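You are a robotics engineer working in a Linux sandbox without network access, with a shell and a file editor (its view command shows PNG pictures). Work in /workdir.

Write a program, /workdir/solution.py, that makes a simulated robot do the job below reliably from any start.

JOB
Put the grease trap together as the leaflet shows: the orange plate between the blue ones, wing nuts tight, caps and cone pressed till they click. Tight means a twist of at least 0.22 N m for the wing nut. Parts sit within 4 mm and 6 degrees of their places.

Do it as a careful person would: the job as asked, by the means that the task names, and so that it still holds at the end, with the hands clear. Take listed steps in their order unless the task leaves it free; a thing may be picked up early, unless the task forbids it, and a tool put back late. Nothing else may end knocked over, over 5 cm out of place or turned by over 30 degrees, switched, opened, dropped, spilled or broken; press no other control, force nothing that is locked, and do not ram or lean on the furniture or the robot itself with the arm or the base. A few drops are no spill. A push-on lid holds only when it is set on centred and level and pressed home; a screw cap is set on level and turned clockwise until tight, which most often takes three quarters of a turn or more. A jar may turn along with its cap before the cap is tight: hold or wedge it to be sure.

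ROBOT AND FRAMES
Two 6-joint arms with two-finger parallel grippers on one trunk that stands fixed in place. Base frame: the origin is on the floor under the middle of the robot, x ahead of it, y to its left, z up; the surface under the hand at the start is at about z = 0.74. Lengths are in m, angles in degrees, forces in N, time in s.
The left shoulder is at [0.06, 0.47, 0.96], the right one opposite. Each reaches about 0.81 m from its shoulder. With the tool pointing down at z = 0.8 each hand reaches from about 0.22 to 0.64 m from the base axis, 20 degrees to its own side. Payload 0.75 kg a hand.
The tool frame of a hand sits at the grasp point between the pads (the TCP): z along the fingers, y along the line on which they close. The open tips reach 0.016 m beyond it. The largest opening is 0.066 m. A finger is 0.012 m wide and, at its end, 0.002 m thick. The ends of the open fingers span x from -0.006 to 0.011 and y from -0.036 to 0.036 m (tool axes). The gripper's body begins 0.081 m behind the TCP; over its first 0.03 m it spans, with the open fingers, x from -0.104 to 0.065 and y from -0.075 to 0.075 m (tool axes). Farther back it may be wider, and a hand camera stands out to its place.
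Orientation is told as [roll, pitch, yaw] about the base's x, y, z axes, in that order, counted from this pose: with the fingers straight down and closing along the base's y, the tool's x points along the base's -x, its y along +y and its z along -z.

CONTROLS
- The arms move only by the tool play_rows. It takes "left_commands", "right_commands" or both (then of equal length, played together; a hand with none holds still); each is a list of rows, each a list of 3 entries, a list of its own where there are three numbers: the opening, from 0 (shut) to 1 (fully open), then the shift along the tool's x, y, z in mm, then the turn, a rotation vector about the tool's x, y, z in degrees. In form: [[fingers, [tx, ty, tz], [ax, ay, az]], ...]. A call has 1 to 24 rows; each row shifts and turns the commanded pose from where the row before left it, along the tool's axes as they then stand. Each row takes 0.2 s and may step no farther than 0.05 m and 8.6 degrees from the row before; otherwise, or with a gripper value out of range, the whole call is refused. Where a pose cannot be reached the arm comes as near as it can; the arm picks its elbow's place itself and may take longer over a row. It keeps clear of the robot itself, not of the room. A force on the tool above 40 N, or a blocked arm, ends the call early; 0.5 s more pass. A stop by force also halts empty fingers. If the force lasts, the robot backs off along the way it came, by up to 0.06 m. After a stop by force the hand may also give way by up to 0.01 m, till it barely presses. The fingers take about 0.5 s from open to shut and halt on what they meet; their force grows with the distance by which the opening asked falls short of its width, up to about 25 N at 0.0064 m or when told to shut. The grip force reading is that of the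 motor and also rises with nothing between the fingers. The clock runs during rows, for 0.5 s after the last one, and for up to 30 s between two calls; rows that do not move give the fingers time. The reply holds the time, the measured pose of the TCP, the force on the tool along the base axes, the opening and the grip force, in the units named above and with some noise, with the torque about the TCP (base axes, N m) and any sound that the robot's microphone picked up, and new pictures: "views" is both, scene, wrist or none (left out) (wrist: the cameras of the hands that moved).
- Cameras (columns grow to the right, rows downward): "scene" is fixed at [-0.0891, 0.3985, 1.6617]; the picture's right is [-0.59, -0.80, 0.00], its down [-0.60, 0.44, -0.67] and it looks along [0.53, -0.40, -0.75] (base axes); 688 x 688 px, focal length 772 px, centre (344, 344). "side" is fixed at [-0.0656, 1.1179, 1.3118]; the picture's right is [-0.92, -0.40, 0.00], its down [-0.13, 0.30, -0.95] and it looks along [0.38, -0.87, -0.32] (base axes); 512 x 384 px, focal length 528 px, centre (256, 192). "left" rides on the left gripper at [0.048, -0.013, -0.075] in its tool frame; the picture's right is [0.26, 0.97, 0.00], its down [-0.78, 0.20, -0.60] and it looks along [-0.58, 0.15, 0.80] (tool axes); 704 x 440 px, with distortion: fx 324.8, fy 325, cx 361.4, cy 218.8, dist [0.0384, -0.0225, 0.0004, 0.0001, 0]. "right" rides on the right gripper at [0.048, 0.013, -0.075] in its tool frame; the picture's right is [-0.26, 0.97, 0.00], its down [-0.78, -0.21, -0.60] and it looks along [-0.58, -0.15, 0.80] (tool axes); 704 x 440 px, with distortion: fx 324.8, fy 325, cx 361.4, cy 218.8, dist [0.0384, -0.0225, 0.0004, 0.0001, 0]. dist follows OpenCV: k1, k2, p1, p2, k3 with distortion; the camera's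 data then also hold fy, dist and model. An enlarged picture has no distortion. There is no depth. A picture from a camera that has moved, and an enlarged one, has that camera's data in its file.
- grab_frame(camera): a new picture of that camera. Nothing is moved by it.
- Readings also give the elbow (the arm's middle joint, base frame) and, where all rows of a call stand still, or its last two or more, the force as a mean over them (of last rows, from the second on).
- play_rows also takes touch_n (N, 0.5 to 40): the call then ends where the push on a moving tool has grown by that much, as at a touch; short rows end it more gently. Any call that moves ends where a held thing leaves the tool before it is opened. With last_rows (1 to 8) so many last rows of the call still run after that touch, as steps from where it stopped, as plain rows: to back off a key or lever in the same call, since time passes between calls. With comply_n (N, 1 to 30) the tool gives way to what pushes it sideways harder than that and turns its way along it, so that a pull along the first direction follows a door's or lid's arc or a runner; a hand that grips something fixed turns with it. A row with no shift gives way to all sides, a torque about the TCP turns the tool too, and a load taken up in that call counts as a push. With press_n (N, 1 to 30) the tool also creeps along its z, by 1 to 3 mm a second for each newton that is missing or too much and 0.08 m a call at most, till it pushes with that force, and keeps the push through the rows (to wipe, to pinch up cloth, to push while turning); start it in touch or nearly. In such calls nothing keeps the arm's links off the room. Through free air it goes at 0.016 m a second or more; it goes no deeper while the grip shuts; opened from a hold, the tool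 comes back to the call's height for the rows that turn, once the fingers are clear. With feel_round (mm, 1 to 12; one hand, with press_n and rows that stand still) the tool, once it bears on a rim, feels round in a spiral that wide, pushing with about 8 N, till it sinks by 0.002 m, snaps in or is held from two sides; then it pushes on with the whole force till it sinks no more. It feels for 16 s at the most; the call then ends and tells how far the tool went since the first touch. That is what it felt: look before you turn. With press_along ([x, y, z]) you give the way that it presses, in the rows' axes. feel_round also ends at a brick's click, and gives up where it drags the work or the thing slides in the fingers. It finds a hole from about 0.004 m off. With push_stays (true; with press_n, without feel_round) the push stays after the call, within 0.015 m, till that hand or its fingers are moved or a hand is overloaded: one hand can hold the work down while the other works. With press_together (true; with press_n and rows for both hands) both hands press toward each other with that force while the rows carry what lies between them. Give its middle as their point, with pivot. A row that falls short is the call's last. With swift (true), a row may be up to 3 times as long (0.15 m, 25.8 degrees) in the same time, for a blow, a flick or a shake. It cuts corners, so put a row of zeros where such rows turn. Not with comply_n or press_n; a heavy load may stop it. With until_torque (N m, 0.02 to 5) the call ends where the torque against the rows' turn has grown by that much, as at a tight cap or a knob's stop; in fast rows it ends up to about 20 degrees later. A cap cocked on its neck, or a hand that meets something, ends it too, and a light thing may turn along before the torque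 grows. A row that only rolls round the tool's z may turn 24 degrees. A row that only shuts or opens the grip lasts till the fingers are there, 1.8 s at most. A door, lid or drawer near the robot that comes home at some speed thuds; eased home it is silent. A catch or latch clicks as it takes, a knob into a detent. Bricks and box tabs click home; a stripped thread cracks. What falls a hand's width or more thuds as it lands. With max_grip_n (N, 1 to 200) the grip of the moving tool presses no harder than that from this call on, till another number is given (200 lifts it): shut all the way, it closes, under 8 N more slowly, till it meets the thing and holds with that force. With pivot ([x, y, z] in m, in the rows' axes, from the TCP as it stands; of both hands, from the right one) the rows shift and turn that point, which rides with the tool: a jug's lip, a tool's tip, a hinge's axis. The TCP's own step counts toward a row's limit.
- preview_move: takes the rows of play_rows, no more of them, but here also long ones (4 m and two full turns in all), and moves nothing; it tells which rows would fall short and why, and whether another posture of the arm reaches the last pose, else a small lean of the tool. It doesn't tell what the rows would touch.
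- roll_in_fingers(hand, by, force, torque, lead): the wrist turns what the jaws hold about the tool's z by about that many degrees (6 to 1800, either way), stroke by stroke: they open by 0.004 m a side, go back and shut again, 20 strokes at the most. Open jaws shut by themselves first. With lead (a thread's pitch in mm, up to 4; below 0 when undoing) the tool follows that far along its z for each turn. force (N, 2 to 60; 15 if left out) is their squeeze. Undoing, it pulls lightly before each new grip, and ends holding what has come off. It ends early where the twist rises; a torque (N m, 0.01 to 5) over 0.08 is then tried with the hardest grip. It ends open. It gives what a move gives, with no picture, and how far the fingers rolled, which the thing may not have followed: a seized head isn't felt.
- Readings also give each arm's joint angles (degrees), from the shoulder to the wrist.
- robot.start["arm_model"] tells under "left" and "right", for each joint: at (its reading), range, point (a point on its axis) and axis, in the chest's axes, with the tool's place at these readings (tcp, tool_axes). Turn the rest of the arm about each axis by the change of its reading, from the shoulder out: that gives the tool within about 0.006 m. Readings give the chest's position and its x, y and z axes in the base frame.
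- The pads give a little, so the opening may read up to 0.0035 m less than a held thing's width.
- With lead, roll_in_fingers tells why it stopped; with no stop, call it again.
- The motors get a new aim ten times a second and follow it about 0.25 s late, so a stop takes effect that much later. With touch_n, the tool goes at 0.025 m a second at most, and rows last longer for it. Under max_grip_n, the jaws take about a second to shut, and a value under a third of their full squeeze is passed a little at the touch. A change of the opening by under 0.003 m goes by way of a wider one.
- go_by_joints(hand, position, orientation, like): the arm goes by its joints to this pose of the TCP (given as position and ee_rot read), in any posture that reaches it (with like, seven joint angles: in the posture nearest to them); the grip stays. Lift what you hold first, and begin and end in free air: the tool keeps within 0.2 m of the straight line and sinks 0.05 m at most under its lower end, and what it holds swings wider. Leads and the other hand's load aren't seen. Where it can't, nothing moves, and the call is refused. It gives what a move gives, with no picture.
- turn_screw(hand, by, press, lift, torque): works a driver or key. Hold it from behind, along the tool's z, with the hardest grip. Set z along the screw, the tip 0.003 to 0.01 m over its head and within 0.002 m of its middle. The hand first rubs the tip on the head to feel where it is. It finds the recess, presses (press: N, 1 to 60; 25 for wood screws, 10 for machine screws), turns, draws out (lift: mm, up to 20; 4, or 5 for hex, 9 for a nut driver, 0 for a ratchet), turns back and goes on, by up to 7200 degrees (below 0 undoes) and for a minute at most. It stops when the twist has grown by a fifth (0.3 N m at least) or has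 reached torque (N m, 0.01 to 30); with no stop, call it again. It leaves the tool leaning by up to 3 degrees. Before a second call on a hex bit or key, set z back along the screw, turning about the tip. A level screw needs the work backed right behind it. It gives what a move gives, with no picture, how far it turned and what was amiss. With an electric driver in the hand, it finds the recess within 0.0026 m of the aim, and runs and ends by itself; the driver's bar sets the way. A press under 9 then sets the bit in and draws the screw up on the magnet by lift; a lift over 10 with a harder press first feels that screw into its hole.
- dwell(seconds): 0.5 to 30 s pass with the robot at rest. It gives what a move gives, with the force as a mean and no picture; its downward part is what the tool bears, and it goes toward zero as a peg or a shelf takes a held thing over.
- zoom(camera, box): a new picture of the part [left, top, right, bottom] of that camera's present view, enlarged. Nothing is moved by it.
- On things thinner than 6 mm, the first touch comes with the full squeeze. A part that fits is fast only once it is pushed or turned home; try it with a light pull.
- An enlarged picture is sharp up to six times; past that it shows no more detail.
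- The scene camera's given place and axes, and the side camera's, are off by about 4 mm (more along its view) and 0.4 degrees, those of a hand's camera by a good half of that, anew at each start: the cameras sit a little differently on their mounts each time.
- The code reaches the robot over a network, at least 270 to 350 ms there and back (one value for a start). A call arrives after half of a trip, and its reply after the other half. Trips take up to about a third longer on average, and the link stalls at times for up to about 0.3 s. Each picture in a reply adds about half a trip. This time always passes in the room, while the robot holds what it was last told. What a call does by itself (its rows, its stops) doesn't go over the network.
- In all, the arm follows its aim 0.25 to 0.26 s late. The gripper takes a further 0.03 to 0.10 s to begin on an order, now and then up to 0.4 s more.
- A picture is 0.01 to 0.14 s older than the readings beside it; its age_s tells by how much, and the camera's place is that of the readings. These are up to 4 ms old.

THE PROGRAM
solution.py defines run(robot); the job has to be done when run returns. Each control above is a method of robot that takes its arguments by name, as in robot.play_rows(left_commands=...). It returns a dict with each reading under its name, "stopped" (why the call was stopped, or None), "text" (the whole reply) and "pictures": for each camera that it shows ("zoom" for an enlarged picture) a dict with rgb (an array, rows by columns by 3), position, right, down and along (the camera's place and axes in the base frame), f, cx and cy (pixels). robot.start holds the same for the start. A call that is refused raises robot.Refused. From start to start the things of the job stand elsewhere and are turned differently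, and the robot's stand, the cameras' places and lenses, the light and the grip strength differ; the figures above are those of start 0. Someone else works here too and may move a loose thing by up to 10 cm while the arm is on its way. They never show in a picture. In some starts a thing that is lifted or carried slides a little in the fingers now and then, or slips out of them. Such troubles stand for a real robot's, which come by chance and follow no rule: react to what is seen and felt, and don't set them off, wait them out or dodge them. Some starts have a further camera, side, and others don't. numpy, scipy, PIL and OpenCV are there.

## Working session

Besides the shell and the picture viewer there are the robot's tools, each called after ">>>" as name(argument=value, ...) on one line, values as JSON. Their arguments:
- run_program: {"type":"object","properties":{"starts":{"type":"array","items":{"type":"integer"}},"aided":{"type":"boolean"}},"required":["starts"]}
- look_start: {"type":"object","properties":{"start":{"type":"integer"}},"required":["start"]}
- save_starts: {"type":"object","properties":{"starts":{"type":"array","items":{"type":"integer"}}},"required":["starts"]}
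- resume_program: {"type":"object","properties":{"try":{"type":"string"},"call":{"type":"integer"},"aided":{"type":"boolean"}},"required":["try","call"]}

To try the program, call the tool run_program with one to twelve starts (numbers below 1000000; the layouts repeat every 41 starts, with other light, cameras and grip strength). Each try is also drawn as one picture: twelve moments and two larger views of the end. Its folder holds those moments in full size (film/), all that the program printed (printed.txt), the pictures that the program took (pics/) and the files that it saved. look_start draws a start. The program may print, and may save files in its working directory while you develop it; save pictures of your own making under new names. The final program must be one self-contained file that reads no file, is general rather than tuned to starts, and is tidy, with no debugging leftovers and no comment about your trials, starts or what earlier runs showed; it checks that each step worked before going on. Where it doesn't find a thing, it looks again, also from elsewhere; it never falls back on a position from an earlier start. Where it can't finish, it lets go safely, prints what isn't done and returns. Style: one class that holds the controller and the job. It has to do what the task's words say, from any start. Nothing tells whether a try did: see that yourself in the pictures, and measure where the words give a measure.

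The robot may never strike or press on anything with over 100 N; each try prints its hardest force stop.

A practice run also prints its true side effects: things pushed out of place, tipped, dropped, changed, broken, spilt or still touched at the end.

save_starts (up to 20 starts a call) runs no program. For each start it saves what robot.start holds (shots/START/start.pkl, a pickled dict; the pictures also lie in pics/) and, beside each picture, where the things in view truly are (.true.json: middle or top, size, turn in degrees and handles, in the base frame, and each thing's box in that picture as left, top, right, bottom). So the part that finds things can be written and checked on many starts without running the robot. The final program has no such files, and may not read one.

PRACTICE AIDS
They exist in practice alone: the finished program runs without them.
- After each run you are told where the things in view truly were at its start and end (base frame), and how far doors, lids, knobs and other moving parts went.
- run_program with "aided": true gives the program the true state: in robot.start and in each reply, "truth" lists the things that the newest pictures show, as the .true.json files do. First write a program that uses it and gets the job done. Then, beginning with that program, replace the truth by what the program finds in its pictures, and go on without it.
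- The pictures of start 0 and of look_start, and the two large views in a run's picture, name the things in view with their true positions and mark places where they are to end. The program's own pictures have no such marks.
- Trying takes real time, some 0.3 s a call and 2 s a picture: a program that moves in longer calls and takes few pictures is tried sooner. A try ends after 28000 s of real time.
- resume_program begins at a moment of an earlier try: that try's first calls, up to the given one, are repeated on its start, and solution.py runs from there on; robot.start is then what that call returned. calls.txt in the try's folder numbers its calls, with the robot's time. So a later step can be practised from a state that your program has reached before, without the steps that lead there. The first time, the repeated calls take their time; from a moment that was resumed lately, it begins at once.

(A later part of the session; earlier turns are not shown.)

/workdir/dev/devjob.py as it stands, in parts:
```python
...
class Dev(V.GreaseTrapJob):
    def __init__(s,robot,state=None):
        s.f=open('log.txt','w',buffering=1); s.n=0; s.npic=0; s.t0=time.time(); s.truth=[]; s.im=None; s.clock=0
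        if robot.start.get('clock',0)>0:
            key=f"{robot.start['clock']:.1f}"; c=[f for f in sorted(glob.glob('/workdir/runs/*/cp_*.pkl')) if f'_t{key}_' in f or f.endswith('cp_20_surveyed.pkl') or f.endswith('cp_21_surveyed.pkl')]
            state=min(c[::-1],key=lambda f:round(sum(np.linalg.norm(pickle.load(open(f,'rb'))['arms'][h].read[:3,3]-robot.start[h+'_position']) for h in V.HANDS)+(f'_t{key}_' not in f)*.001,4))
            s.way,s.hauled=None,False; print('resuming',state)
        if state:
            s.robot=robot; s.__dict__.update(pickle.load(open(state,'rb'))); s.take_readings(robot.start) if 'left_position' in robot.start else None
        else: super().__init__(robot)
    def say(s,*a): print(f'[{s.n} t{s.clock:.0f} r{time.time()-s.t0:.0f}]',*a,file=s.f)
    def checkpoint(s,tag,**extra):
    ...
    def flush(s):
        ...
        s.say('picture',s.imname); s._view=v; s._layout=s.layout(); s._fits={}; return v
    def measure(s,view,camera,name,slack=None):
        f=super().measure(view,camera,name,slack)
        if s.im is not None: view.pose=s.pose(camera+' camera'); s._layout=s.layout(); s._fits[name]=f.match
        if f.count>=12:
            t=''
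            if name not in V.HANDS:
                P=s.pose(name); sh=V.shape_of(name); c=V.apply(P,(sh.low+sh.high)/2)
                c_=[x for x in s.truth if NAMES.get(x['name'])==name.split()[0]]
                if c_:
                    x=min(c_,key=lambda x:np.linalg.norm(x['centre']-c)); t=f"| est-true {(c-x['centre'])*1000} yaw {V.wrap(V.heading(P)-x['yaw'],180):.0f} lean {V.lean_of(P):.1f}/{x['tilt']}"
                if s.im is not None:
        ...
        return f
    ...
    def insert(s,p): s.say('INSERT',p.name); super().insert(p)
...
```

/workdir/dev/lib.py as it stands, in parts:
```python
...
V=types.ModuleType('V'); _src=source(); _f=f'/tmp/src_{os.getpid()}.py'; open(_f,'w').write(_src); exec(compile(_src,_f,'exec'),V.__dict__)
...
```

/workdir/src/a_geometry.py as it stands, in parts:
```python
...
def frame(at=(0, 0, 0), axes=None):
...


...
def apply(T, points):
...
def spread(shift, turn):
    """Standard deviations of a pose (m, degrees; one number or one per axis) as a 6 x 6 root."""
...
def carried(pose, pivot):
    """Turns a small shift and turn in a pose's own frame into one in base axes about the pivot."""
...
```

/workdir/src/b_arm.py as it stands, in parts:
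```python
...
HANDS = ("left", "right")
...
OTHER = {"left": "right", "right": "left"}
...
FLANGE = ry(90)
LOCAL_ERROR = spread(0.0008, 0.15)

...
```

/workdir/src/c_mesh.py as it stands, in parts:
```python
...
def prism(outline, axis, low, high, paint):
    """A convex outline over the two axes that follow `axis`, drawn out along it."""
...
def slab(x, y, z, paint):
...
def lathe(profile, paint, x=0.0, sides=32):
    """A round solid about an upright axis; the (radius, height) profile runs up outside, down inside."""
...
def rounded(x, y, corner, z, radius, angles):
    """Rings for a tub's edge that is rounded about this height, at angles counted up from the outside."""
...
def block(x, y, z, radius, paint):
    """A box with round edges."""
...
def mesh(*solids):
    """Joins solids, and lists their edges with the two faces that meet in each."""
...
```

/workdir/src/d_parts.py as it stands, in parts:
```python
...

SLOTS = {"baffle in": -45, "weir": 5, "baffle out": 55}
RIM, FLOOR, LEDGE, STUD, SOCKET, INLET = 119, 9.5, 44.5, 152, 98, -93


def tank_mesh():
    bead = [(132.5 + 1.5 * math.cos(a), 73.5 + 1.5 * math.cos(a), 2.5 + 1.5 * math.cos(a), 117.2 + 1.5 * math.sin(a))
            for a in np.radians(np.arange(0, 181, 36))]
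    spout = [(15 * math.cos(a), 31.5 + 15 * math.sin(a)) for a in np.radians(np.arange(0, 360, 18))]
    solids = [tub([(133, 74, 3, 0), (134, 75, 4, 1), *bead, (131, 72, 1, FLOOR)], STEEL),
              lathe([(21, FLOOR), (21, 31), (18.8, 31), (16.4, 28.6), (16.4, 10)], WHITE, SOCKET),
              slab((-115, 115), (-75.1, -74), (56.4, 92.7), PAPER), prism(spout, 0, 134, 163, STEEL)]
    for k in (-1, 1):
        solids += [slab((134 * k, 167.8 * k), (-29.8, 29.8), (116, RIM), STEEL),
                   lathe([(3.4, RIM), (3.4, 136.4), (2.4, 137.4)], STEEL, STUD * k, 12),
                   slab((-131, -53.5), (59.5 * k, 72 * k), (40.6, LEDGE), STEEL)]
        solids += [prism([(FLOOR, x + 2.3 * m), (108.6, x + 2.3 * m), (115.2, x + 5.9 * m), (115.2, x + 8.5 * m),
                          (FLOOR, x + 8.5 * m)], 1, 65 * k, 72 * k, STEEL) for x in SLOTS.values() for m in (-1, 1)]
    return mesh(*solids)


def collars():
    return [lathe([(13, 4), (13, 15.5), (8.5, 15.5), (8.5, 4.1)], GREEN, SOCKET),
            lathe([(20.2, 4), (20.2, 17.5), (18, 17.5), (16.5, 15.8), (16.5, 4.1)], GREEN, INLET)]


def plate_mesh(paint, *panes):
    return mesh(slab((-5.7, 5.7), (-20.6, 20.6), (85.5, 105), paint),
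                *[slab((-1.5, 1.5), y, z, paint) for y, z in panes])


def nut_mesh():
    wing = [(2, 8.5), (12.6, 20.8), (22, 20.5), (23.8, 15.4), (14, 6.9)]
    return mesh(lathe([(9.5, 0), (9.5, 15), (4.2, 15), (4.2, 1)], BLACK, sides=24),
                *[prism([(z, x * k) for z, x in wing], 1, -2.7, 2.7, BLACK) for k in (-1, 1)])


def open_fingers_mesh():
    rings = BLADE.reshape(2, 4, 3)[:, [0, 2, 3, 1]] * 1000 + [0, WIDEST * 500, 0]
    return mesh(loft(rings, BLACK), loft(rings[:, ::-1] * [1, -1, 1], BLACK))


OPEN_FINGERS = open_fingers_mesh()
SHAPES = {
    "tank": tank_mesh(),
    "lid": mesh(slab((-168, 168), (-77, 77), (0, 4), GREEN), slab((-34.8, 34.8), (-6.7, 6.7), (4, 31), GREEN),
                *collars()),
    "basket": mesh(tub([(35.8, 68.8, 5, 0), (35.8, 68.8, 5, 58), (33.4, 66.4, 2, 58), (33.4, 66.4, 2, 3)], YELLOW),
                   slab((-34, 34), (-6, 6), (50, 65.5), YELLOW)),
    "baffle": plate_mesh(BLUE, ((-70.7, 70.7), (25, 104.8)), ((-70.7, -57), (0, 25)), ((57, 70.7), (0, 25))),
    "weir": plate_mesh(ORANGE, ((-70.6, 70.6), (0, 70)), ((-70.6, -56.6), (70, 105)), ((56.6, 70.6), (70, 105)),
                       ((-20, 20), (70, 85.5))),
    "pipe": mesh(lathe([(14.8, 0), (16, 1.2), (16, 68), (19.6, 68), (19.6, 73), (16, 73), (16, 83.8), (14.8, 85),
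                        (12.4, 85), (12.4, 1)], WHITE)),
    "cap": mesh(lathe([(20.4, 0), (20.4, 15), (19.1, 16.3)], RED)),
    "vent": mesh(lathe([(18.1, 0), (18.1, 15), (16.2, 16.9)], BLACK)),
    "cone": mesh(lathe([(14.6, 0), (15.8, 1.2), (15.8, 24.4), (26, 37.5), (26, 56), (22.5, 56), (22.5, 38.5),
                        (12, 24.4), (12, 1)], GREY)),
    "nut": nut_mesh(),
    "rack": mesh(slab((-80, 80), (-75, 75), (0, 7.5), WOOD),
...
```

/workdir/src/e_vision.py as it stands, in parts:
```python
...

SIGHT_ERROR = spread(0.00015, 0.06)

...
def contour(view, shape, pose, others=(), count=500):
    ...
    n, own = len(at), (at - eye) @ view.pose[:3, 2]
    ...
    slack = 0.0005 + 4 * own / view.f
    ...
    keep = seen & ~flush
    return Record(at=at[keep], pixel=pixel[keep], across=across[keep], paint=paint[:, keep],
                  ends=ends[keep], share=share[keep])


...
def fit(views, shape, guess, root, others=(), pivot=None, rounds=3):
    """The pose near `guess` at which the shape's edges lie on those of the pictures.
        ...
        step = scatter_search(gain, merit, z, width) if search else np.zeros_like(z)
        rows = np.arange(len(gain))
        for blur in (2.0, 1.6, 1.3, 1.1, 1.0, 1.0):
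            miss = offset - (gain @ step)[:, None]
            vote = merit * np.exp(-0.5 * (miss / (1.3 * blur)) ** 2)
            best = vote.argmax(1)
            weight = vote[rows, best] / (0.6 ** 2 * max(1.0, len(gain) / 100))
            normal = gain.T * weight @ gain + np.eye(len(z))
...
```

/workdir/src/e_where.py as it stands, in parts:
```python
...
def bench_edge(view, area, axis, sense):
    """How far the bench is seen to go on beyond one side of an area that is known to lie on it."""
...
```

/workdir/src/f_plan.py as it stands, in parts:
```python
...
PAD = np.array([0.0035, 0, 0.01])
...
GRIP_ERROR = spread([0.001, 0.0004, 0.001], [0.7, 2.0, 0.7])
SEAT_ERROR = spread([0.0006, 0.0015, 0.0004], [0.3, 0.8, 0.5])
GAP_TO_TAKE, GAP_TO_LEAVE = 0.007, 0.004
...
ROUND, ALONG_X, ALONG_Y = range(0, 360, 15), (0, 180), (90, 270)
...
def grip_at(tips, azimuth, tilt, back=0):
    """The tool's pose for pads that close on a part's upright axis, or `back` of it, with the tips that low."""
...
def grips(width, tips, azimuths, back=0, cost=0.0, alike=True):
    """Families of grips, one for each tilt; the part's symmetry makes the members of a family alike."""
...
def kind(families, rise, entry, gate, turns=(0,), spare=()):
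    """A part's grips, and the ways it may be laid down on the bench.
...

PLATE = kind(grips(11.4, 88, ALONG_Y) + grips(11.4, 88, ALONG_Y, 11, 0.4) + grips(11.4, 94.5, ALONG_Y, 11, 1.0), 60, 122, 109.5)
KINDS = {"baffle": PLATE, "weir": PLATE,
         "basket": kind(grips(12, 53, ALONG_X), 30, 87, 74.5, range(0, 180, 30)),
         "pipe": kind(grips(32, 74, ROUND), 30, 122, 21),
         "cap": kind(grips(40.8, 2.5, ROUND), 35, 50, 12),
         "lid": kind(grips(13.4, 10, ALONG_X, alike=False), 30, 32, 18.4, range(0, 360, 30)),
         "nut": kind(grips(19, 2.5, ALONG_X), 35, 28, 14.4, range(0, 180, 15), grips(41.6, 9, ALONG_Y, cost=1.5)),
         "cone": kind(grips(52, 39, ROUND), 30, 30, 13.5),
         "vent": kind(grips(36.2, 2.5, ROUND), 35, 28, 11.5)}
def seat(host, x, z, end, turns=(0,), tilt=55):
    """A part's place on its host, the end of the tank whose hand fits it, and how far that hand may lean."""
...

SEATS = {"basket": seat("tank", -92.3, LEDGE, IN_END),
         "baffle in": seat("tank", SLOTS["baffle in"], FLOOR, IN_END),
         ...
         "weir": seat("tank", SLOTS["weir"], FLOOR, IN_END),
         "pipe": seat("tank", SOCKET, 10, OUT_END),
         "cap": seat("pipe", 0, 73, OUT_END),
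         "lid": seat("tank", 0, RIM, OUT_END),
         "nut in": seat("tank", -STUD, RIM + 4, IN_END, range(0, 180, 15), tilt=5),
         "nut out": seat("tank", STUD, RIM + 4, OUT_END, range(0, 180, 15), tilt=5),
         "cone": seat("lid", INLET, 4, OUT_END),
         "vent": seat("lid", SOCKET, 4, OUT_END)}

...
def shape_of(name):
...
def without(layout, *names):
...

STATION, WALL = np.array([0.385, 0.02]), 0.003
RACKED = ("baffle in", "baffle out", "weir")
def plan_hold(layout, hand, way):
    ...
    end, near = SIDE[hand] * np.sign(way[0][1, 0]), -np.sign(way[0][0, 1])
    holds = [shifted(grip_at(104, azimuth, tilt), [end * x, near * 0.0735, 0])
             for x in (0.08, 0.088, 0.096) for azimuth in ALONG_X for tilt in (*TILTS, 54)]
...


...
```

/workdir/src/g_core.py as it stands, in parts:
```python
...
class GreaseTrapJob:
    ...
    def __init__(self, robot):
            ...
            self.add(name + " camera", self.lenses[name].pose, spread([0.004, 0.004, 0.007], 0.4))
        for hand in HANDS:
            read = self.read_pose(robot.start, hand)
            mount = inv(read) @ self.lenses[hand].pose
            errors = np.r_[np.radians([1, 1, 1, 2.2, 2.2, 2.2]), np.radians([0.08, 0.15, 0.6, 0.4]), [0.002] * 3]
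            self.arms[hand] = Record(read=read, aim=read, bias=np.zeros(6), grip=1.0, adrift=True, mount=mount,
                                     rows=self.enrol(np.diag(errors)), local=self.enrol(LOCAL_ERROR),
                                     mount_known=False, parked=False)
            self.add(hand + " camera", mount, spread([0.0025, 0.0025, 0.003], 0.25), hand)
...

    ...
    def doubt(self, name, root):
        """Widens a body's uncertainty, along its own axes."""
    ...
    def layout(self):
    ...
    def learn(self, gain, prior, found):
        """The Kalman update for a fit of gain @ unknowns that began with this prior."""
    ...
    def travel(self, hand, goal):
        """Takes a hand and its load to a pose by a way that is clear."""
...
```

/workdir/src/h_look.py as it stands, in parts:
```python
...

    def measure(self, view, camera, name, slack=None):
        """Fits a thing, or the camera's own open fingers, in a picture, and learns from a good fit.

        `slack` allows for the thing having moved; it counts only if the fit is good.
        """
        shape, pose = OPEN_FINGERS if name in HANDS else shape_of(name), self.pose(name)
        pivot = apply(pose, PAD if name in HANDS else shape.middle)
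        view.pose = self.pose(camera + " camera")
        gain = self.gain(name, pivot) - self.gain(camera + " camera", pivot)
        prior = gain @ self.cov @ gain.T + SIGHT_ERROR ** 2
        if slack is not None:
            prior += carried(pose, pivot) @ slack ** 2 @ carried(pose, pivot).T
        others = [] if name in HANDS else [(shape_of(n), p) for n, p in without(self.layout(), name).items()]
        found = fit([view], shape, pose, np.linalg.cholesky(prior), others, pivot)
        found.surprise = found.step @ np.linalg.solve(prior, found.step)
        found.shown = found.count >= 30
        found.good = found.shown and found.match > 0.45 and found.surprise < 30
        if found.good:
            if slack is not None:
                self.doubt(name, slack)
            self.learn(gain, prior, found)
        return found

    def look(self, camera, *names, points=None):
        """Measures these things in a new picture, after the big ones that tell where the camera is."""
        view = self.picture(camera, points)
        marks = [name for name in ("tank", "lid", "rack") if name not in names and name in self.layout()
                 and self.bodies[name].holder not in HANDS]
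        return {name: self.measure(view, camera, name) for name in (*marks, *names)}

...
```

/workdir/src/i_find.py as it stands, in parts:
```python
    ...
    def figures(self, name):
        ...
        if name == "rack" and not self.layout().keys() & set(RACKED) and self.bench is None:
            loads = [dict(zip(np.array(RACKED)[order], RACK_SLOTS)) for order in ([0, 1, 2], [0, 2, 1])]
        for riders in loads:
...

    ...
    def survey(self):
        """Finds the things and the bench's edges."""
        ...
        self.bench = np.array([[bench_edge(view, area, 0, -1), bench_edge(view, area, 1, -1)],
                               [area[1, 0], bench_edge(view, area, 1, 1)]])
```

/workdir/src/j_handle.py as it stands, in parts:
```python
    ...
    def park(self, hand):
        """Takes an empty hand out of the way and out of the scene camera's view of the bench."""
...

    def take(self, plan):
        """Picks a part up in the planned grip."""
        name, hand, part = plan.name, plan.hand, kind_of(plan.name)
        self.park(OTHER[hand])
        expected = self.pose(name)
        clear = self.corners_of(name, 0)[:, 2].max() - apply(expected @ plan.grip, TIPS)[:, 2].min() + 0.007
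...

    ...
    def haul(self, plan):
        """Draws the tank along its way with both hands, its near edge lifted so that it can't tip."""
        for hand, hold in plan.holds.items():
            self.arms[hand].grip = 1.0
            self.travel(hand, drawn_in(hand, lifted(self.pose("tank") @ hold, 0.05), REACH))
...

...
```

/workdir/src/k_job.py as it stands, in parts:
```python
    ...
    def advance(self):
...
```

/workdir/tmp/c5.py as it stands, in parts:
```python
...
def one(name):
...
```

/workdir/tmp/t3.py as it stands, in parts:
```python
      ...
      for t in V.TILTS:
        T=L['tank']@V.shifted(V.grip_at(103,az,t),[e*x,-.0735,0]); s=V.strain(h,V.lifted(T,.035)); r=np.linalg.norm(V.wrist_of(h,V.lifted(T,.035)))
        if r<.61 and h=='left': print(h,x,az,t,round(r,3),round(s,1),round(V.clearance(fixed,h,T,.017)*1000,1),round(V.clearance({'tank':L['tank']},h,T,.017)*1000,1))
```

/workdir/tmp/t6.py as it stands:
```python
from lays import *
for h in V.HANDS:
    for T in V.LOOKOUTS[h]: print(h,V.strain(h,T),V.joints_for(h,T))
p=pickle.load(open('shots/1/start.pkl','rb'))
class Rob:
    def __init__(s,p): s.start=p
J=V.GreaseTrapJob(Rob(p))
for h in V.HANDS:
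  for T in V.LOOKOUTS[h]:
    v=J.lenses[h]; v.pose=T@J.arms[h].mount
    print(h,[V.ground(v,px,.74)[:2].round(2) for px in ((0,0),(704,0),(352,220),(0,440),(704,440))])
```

View /workdir/tmp/b_lid.png

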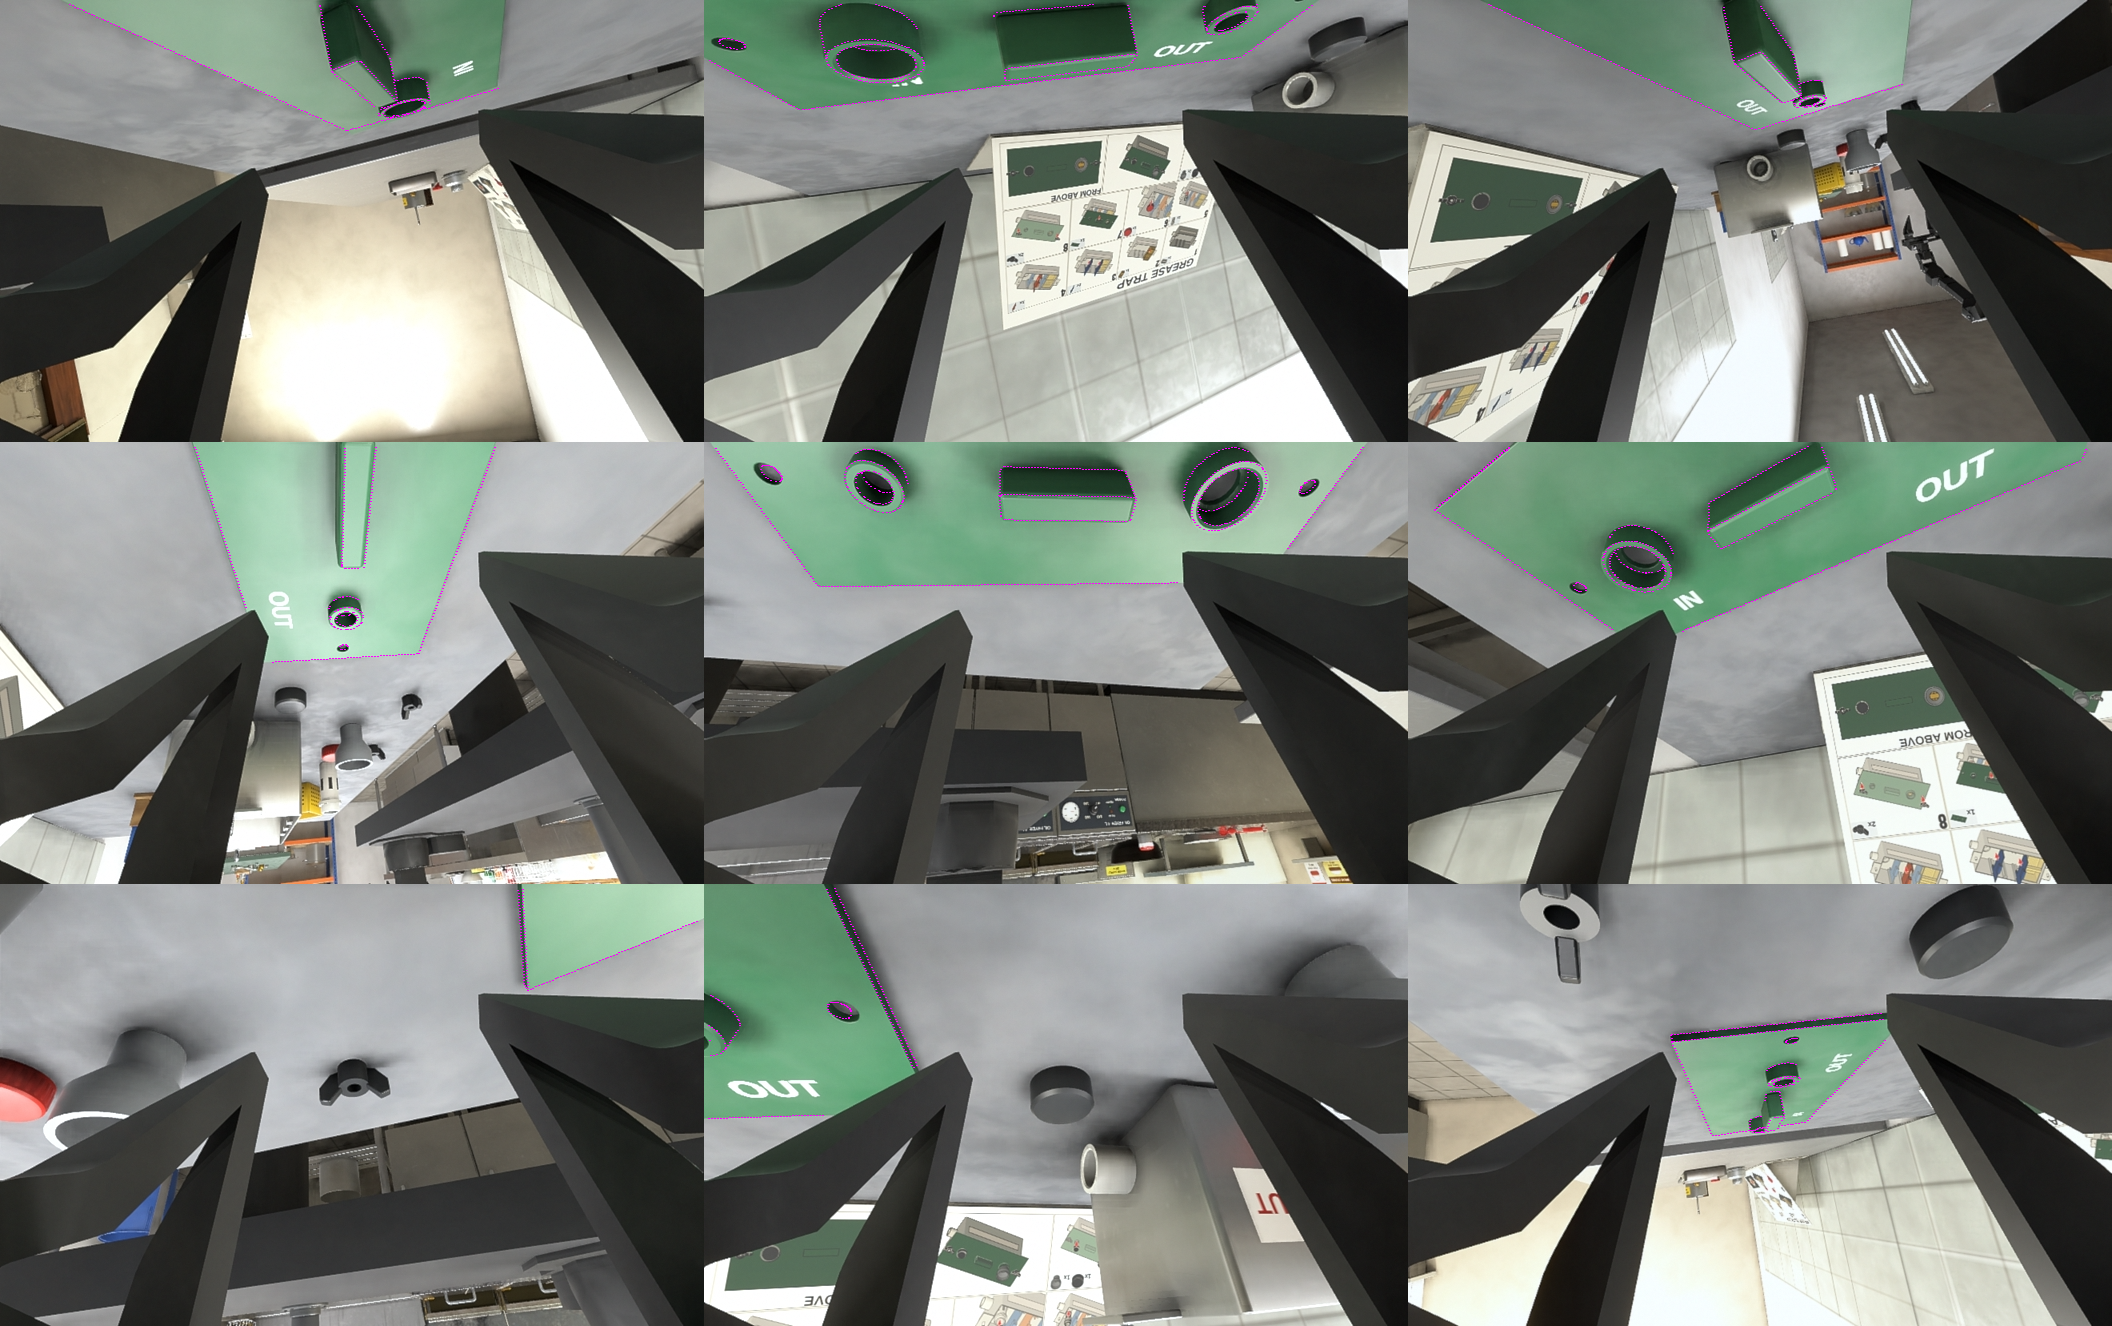

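```bash
cd /workdir; python3 - <<'E'
p='/workdir/src/d_parts.py'; s=open(p).read()
a=s.index('SLOTS = {'); b=s.index('def open_fingers_mesh')
s=s[:a]+'''SLOTS = {"baffle in": -45, "weir": 5, "baffle out": 55}
RIM, FLOOR, LEDGE, STUD, SOCKET, INLET, LID = 118.2, 9, 43.5, 152, 98, -92.5, 4.8
BEAD = (0, 36, 72, 108, 144, 180)


def tank_mesh():
    spout = [(15 * math.cos(a), 30.7 + 15 * math.sin(a)) for a in np.radians(np.arange(0, 360, 18))]
    solids = [tub([(133.6, 74.3, 3.5, 0), (134.2, 74.9, 4, 0.6), *rounded(134.2, 74.9, 4, RIM - 1.1, 1.3, BEAD),
                   (131.6, 72.3, 1.4, FLOOR)], STEEL),
              lathe([(21, FLOOR), (21, 30.3), (16.5, 30.3), (16.5, FLOOR + 0.3)], WHITE, SOCKET),
              slab((-114.8, 114.8), (-75, -74), (56.3, 92.4), PAPER), prism(spout, 0, 134, 163, WHITE)]
    for k in (-1, 1):
        solids += [slab((134 * k, 167.8 * k), (-29.8, 29.8), (115.5, RIM), STEEL),
                   lathe([(3.6, RIM), (3.6, 136), (2.6, 137)], STEEL, STUD * k, 12),
                   slab((-131.6, -53.5), (58.2 * k, 72.3 * k), (40, LEDGE), STEEL)]
        solids += [prism([(FLOOR, x + 2.4 * m), (107.4, x + 2.4 * m), (114.2, x + 6 * m), (114.2, x + 8.5 * m),
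                          (FLOOR, x + 8.5 * m)], 1, 65.1 * k, 72.3 * k, STEEL) for x in SLOTS.values() for m in (-1, 1)]
    return mesh(*solids)


def lid_mesh():
    return mesh(slab((-168, 168), (-77, 77), (0, LID), GREEN),
                tub([(34.9, 6.9, 2, LID), (34.9, 6.9, 2, 31.7), (32.7, 4.7, 0.1, 32.9)], GREEN),
                lathe([(13.2, LID), (13.2, 16.2), (8.5, 16.2), (8.5, LID + 0.1)], GREEN, SOCKET),
                lathe([(20.2, LID), (20.2, 20), (16.5, 20), (16.5, LID + 0.1)], GREEN, INLET))


def basket_mesh():
    return mesh(tub([*rounded(35.9, 69, 5.5, 2.5, 2.5, (-90, -60, -30, 0)), *rounded(35.9, 69, 5.5, 57, 1.9, BEAD),
                     (32.1, 65.2, 1.7, 5)], YELLOW), block(33.6, 6.2, (49.3, 67.6), 2, YELLOW))


def plate_mesh(paint, *panes):
    return mesh(block(6, 21, (85, 105.6), 2, paint), *[slab((-1.5, 1.5), y, z, paint) for y, z in panes])


def nut_mesh():
    wing = [(1, 8.8), (12.7, 20.8), (21.8, 20.5), (23.6, 15.1), (14.4, 7.4)]
    return mesh(lathe([(9.5, 0), (9.5, 14.9), (4.2, 14.9), (4.2, 1)], BLACK, sides=24),
                *[prism([(z, x * k) for z, x in wing], 1, -2.7, 2.7, BLACK) for k in (-1, 1)])


'''+s[b:]
a=s.index('SHAPES = {'); b=s.index('RACK_SLOTS')
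s=s[:a]+'''SHAPES = {
    "tank": tank_mesh(), "lid": lid_mesh(), "basket": basket_mesh(), "nut": nut_mesh(),
    "baffle": plate_mesh(BLUE, ((-70.7, 70.7), (25, 105)), ((-70.7, -56.6), (0, 25)), ((56.6, 70.7), (0, 25))),
    "weir": plate_mesh(ORANGE, ((-70.7, 70.7), (0, 70)), ((-70.7, -56.6), (70, 105)), ((56.6, 70.7), (70, 105)),
                       ((-20, 20), (70, 86))),
    "pipe": mesh(lathe([(14.6, 0), (15.5, 1.4), (15.5, 68.2), (19.6, 68.2), (19.6, 73), (15.5, 73), (15.5, 85.2),
                        (12.5, 85.2), (12.5, 1)], WHITE)),
    "cap": mesh(lathe([(20.4, 0), (20.4, 15), (18, 16.7)], RED)),
    "vent": mesh(lathe([(18.1, 0), (18.1, 15.1), (15.3, 17)], BLACK)),
    "cone": mesh(lathe([(14.9, 0), (15.9, 1.5), (15.9, 22), (26, 38), (26, 56), (22.4, 56), (22.4, 39), (12, 22),
                        (12, 1)], GREY)),
    "rack": mesh(slab((-80, 80), (-75, 75), (0, 7.5), WOOD),
                 *[prism([(7.5, x + 2 * m), (47, x + 2 * m), (54.7, x + 5.7 * m), (54.7, x + 8.1 * m), (7.5, x + 8.1 * m)],
                         1, 52 * k, 74 * k, WOOD) for x in (-55, 0, 55) for m in (-1, 1) for k in (-1, 1)]),
}
'''+s[b:]
open(p,'w').write(s)

p='/workdir/src/e_vision.py'; s=open(p).read()
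s=s.replace('''SIGHT_ERROR = spread(0.00015, 0.06)''','''SIGHT_ERROR, SHAPE_ERROR = spread(0.0002, 0.1), 0.00015''')
s=s.replace('''                  ends=ends[keep], share=share[keep])''','''                  ends=ends[keep], share=share[keep], noise=np.hypot(0.6, SHAPE_ERROR * view.f / own[keep]))''')
s=s.replace('''        rows = np.arange(len(gain))
''','''        rows, noise = np.arange(len(gain)), np.concatenate([line.noise for _, line in lines])
''').replace("(miss / (1.3 * blur))","(miss / (2.1 * noise[:, None] * blur))").replace("(0.6 ** 2 * max(","(noise ** 2 * max(")
open(p,'w').write(s)

p='/workdir/src/b_arm.py'; s=open(p).read()
s=s.replace("LOCAL_ERROR = spread(0.0008, 0.15)","LOCAL_ERROR = spread(0.0009, 0.28)")
open(p,'w').write(s)
p='/workdir/src/g_core.py'; s=open(p).read()
s=s.replace("np.radians([0.08, 0.15, 0.6, 0.4]), [0.002] * 3]","np.radians([0.08, 0.15, 0.6, 0.4]), 0.009, 0.006, 0.005]")
open(p,'w').write(s)

p='/workdir/src/f_plan.py'; s=open(p).read()
s=s.replace('''PLATE = kind(grips(11.4, 88, ALONG_Y) + grips(11.4, 88, ALONG_Y, 11, 0.4) + grips(11.4, 94.5, ALONG_Y, 11, 1.0), 60, 122, 109.5)''','''PLATE = kind(grips(12, 88, ALONG_Y) + grips(12, 88, ALONG_Y, 11, 0.4) + grips(12, 94.5, ALONG_Y, 11, 1.0), 60, 122, 109.3)''')
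s=s.replace('grips(12, 53, ALONG_X), 30, 87, 74.5','grips(12.4, 53, ALONG_X), 30, 87, 74.8').replace('grips(32, 74, ROUND), 30, 122, 21)','grips(31, 74, ROUND), 30, 122, 21.3)')
s=s.replace('grips(13.4, 10, ALONG_X, alike=False), 30, 32, 18.4','grips(13.8, 10, ALONG_X, alike=False), 30, 32, 18.8').replace("35, 28, 14.4,","35, 28, 14,").replace("30, 30, 13.5)","30, 30, 15.2)")
s=s.replace('seat("tank", -92.3, LEDGE','seat("tank", INLET, LEDGE').replace('SOCKET, 10, OUT','SOCKET, FLOOR, OUT').replace("RIM + 4,","RIM + LID,").replace("INLET, 4,","INLET, LID,").replace("SOCKET, 4,","SOCKET, LID,")
s=s.replace("WALL = np.array([0.385, 0.02]), 0.003","WALL = np.array([0.385, 0.02]), 0.0026").replace("near * 0.0735","near * 0.0736").replace("grip_at(104,","grip_at(103,")
open(p,'w').write(s)

p='/workdir/src/h_look.py'; s=open(p).read()
a=s.index('    def measure('); b=s.index('    def look(')
s=s[:a]+'''    def measure(self, view, camera, name, slack=None):
        """Fits a thing, or the camera's own open fingers, in a picture, and learns from a good fit.

        `slack` allows for the thing having moved; it is drawn on only if the thing isn't found without.
        """
        shape, pose = OPEN_FINGERS if name in HANDS else shape_of(name), self.pose(name)
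        pivot = apply(pose, PAD if name in HANDS else shape.middle)
        view.pose = self.pose(camera + " camera")
        gain = self.gain(name, pivot) - self.gain(camera + " camera", pivot)
        others = [] if name in HANDS else [(shape_of(n), p) for n, p in without(self.layout(), name).items()]
        tries = []
        for root in [np.zeros((6, 6))] + ([] if slack is None else [slack]):
            extra = carried(pose, pivot) @ root
            prior = gain @ self.cov @ gain.T + SIGHT_ERROR ** 2 + extra @ extra.T
            found = fit([view], shape, pose, np.linalg.cholesky(prior), others, pivot)
            found.surprise = found.step @ np.linalg.solve(prior, found.step)
            found.good = found.count >= 30 and found.match > 0.45 and found.surprise < 30
            tries.append((found.good, found.match - 0.06 * len(tries), found, prior, root))
            if found.count < 30 or (found.good and found.match > 0.62):
                break
        _, _, found, prior, root = max(tries, key=lambda one: one[:2])
        if found.good:
            if root.any():
                self.doubt(name, root)
            self.learn(gain, prior, found)
        return found

'''+s[b:]
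s=s.replace('''        return {name: self.measure(view, camera, name) for name in (*marks, *names)}''','''        return {name: self.measure(view, camera, name, self.slack_of(name) if name in names else None)
                for name in (*marks, *names)}

    def slack_of(self, name):
        """How a thing may have moved unnoticed: slid in the fingers, or been nudged."""
        body = self.bodies[name]
        if body.holder in HANDS:
            return carried(inv(body.place) @ frame(PAD), np.zeros(3)) @ SLIDE
        return NUDGE''')
open(p,'w').write(s)
p='/workdir/src/f_plan.py'; s=open(p).read()
s=s.replace("SEAT_ERROR =","SLIDE, NUDGE = spread([0.003, 0.0005, 0.003], [1, 6, 1]), spread([0.005, 0.005, 0.001], [0.5, 0.5, 4])\nSEAT_ERROR =")
open(p,'w').write(s)
p='/workdir/src/i_find.py'; s=open(p).read()
s=s.replace('''                               [area[1, 0], bench_edge(view, area, 1, 1)]])
''','''                               [area[1, 0], bench_edge(view, area, 1, 1)]])

    def calibrate(self, hand):
        """Learns a hand's errors from a look at the things from a safe height."""
        self.park(OTHER[hand])
        self.travel(hand, LOOKOUTS[hand][0])
        self.look(hand, *[name for name in ("basket", "cone", "cap") if name not in self.lost])
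        self.arms[hand].calibrated = True
''')
open(p,'w').write(s)
p='/workdir/src/j_handle.py'; s=open(p).read()
s=s.replace('''        self.park(OTHER[hand])
        expected''','''        self.clear_for(hand)
        expected''').replace('''    def take(self, plan):''','''    def clear_for(self, hand):
        """Parks the other hand; a hand's first outing begins with a look from a safe height to learn its errors."""
        self.park(OTHER[hand])
        if not self.arms[hand].calibrated:
            self.travel(hand, LOOKOUTS[hand][0])
            self.look(hand)
            self.arms[hand].calibrated = True

    def take(self, plan):''').replace('''        for hand, hold in plan.holds.items():
            self.arms[hand].grip = 1.0''','''        for hand in HANDS:
            if not self.arms[hand].calibrated:
                self.clear_for(hand)
        for hand, hold in plan.holds.items():
            self.arms[hand].grip = 1.0''')
open(p,'w').write(s)
p='/workdir/src/i_find.py'; s=open(p).read()
s=s[:s.index('\n    def calibrate')]
open(p,'w').write(s)
p='/workdir/src/g_core.py'; s=open(p).read()
s=s.replace("mount_known=False, parked=False","mount_known=False, calibrated=False, parked=False")
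open(p,'w').write(s)
p='/workdir/dev/devjob.py'; s=open(p).read()
s=s.replace(" or f.endswith('cp_20_surveyed.pkl') or f.endswith('cp_21_surveyed.pkl')","")
open(p,'w').write(s)
E
cat > solution.py <<'E'
import sys; sys.path.insert(0,'/workdir/dev')
from devjob import *
def run(robot):
    J=Dev(robot)
    try:
        if J.bench is None: J.survey(); J.checkpoint('surveyed')
        bad=0
        while not J.hauled and bad<3:
            try: J.advance()
            except V.Setback as e:
                J.say('SETBACK',e); bad+=1
                if not J.lost: break
        J.checkpoint('hauled')
    finally: J.flush()
E
python3 tmp/t6.py >/dev/null
```

```text
(no output)
```

>>> run_program(starts=[1,2], aided=true)

```text
start 1: the program crashed; ended at 227 s after 93 calls; force stops 0; side effects: none; picture: runs/019_start1/film.png
truly, at the start (base frame, m): baffle plate middle [0.657, 0.241, 0.801], turned -90.0 degrees; weir plate middle [0.657, 0.296, 0.801], turned -90.0 degrees; baffle plate middle [0.657, 0.186, 0.801], turned -90.0 degrees; scrap basket middle [0.437, 0.202, 0.774], turned 120.0 degrees; standpipe middle [0.386, 0.011, 0.782], turned 63.0 degrees; trap lid middle [0.474, -0.497, 0.756], turned 102.0 degrees; pipe cap middle [0.391, -0.068, 0.748], turned 117.0 degrees; wing nut middle [0.325, -0.075, 0.752], turned 171.0 degrees; wing nut middle [0.332, -0.25, 0.752], turned -97.0 degrees; inlet cone middle [0.385, -0.154, 0.768], turned 98.0 degrees; vent cap middle [0.402, -0.27, 0.749], turned -143.0 degrees; grease trap tank middle [0.535, -0.05, 0.808], turned -90.0 degrees
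truly, at the end (base frame, m): baffle plate middle [0.657, 0.241, 0.801], turned -90.0 degrees; weir plate middle [0.657, 0.296, 0.801], turned -90.0 degrees; baffle plate middle [0.657, 0.186, 0.801], turned -90.0 degrees; scrap basket middle [0.418, 0.313, 0.774], turned 90.0 degrees; standpipe middle [0.321, -0.685, 0.782], turned -43.0 degrees; trap lid middle [0.474, -0.497, 0.756], turned 102.0 degrees; pipe cap middle [0.476, -0.266, 0.748], turned -89.0 degrees; wing nut middle [0.325, -0.075, 0.752], turned 171.0 degrees; wing nut middle [0.332, -0.25, 0.752], turned -97.0 degrees; inlet cone middle [0.385, -0.154, 0.768], turned 98.0 degrees; vent cap middle [0.402, -0.27, 0.749], turned -143.0 degrees; grease trap tank middle [0.535, -0.05, 0.808], turned -90.0 degrees; grease trap leaflet middle [0.799, -0.296, 0.873], turned -93.0 degrees
Traceback (most recent call last):
  File "solution.py", line 9, in run
    try: J.advance()
         ~~~~~~~~~^^
  File "/tmp/src_4301.py", line 1725, in advance
    self.make_way()
    ~~~~~~~~~~~~~^^
  File "/tmp/src_4301.py", line 1696, in make_way
    plan = plan_staging(layout, name, self.bench, without(later, *moving), [self.way.swept])
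  File "/tmp/src_4301.py", line 1090, in plan_staging
    for goals in islice(free_spots(both, name, bench, keep_off, handy), 12):
                 ~~~~~~^^^^^^^^^^^^^^^^^^^^^^^^^^^^^^^^^^^^^^^^^^^^^^^^^^^^
  File "/tmp/src_4301.py", line 1061, in free_spots
    outline = np.vstack([cloud[ConvexHull(cloud[:, :2]).vertices[::2]], cloud[::len(cloud) // 25]])
                                                                        ~~~~~^^^^^^^^^^^^^^^^^^^^
ValueError: slice step cannot be zero

start 2: the program crashed; ended at 172 s after 70 calls; force stops 0; side effects: none; picture: runs/019_start2/film.png
truly, at the start (base frame, m): baffle plate middle [0.706, 0.263, 0.801], turned -124.0 degrees; weir plate middle [0.737, 0.309, 0.801], turned -124.0 degrees; baffle plate middle [0.675, 0.218, 0.801], turned -124.0 degrees; scrap basket middle [0.424, 0.034, 0.774], turned 0.0 degrees; standpipe middle [0.422, 0.212, 0.782], turned -23.0 degrees; trap lid middle [0.529, -0.428, 0.756], turned 5.0 degrees; pipe cap middle [0.451, -0.091, 0.748], turned 97.0 degrees; wing nut middle [0.36, -0.073, 0.752], turned -172.0 degrees; wing nut middle [0.345, -0.134, 0.752], turned -96.0 degrees; inlet cone middle [0.451, -0.178, 0.768], turned -69.0 degrees; vent cap middle [0.446, -0.296, 0.749], turned -93.0 degrees; grease trap tank middle [0.585, -0.05, 0.808], turned -90.0 degrees
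truly, at the end (base frame, m): baffle plate middle [0.706, 0.263, 0.801], turned -124.0 degrees; weir plate middle [0.737, 0.309, 0.801], turned -124.0 degrees; baffle plate middle [0.675, 0.218, 0.801], turned -124.0 degrees; scrap basket middle [0.404, 0.352, 0.774], turned -60.0 degrees; standpipe middle [0.422, 0.212, 0.782], turned -23.0 degrees; trap lid middle [0.529, -0.428, 0.756], turned 5.0 degrees; pipe cap middle [0.365, -0.25, 0.748], turned -45.0 degrees; wing nut middle [0.36, -0.073, 0.752], turned -172.0 degrees; wing nut middle [0.345, -0.134, 0.752], turned -96.0 degrees; inlet cone middle [0.451, -0.178, 0.768], turned -69.0 degrees; vent cap middle [0.446, -0.296, 0.749], turned -93.0 degrees; grease trap tank middle [0.585, -0.05, 0.808], turned -90.0 degrees
Traceback (most recent call last):
  File "solution.py", line 9, in run
    try: J.advance()
         ~~~~~~~~~^^
  File "/tmp/src_4298.py", line 1725, in advance
    self.make_way()
    ~~~~~~~~~~~~~^^
  File "/tmp/src_4298.py", line 1696, in make_way
    plan = plan_staging(layout, name, self.bench, without(later, *moving), [self.way.swept])
  File "/tmp/src_4298.py", line 1090, in plan_staging
    for goals in islice(free_spots(both, name, bench, keep_off, handy), 12):
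                 ~~~~~~^^^^^^^^^^^^^^^^^^^^^^^^^^^^^^^^^^^^^^^^^^^^^^^^^^^^
  File "/tmp/src_4298.py", line 1061, in free_spots
    outline = np.vstack([cloud[ConvexHull(cloud[:, :2]).vertices[::2]], cloud[::len(cloud) // 25]])
                                                                        ~~~~~^^^^^^^^^^^^^^^^^^^^
ValueError: slice step cannot be zero
```

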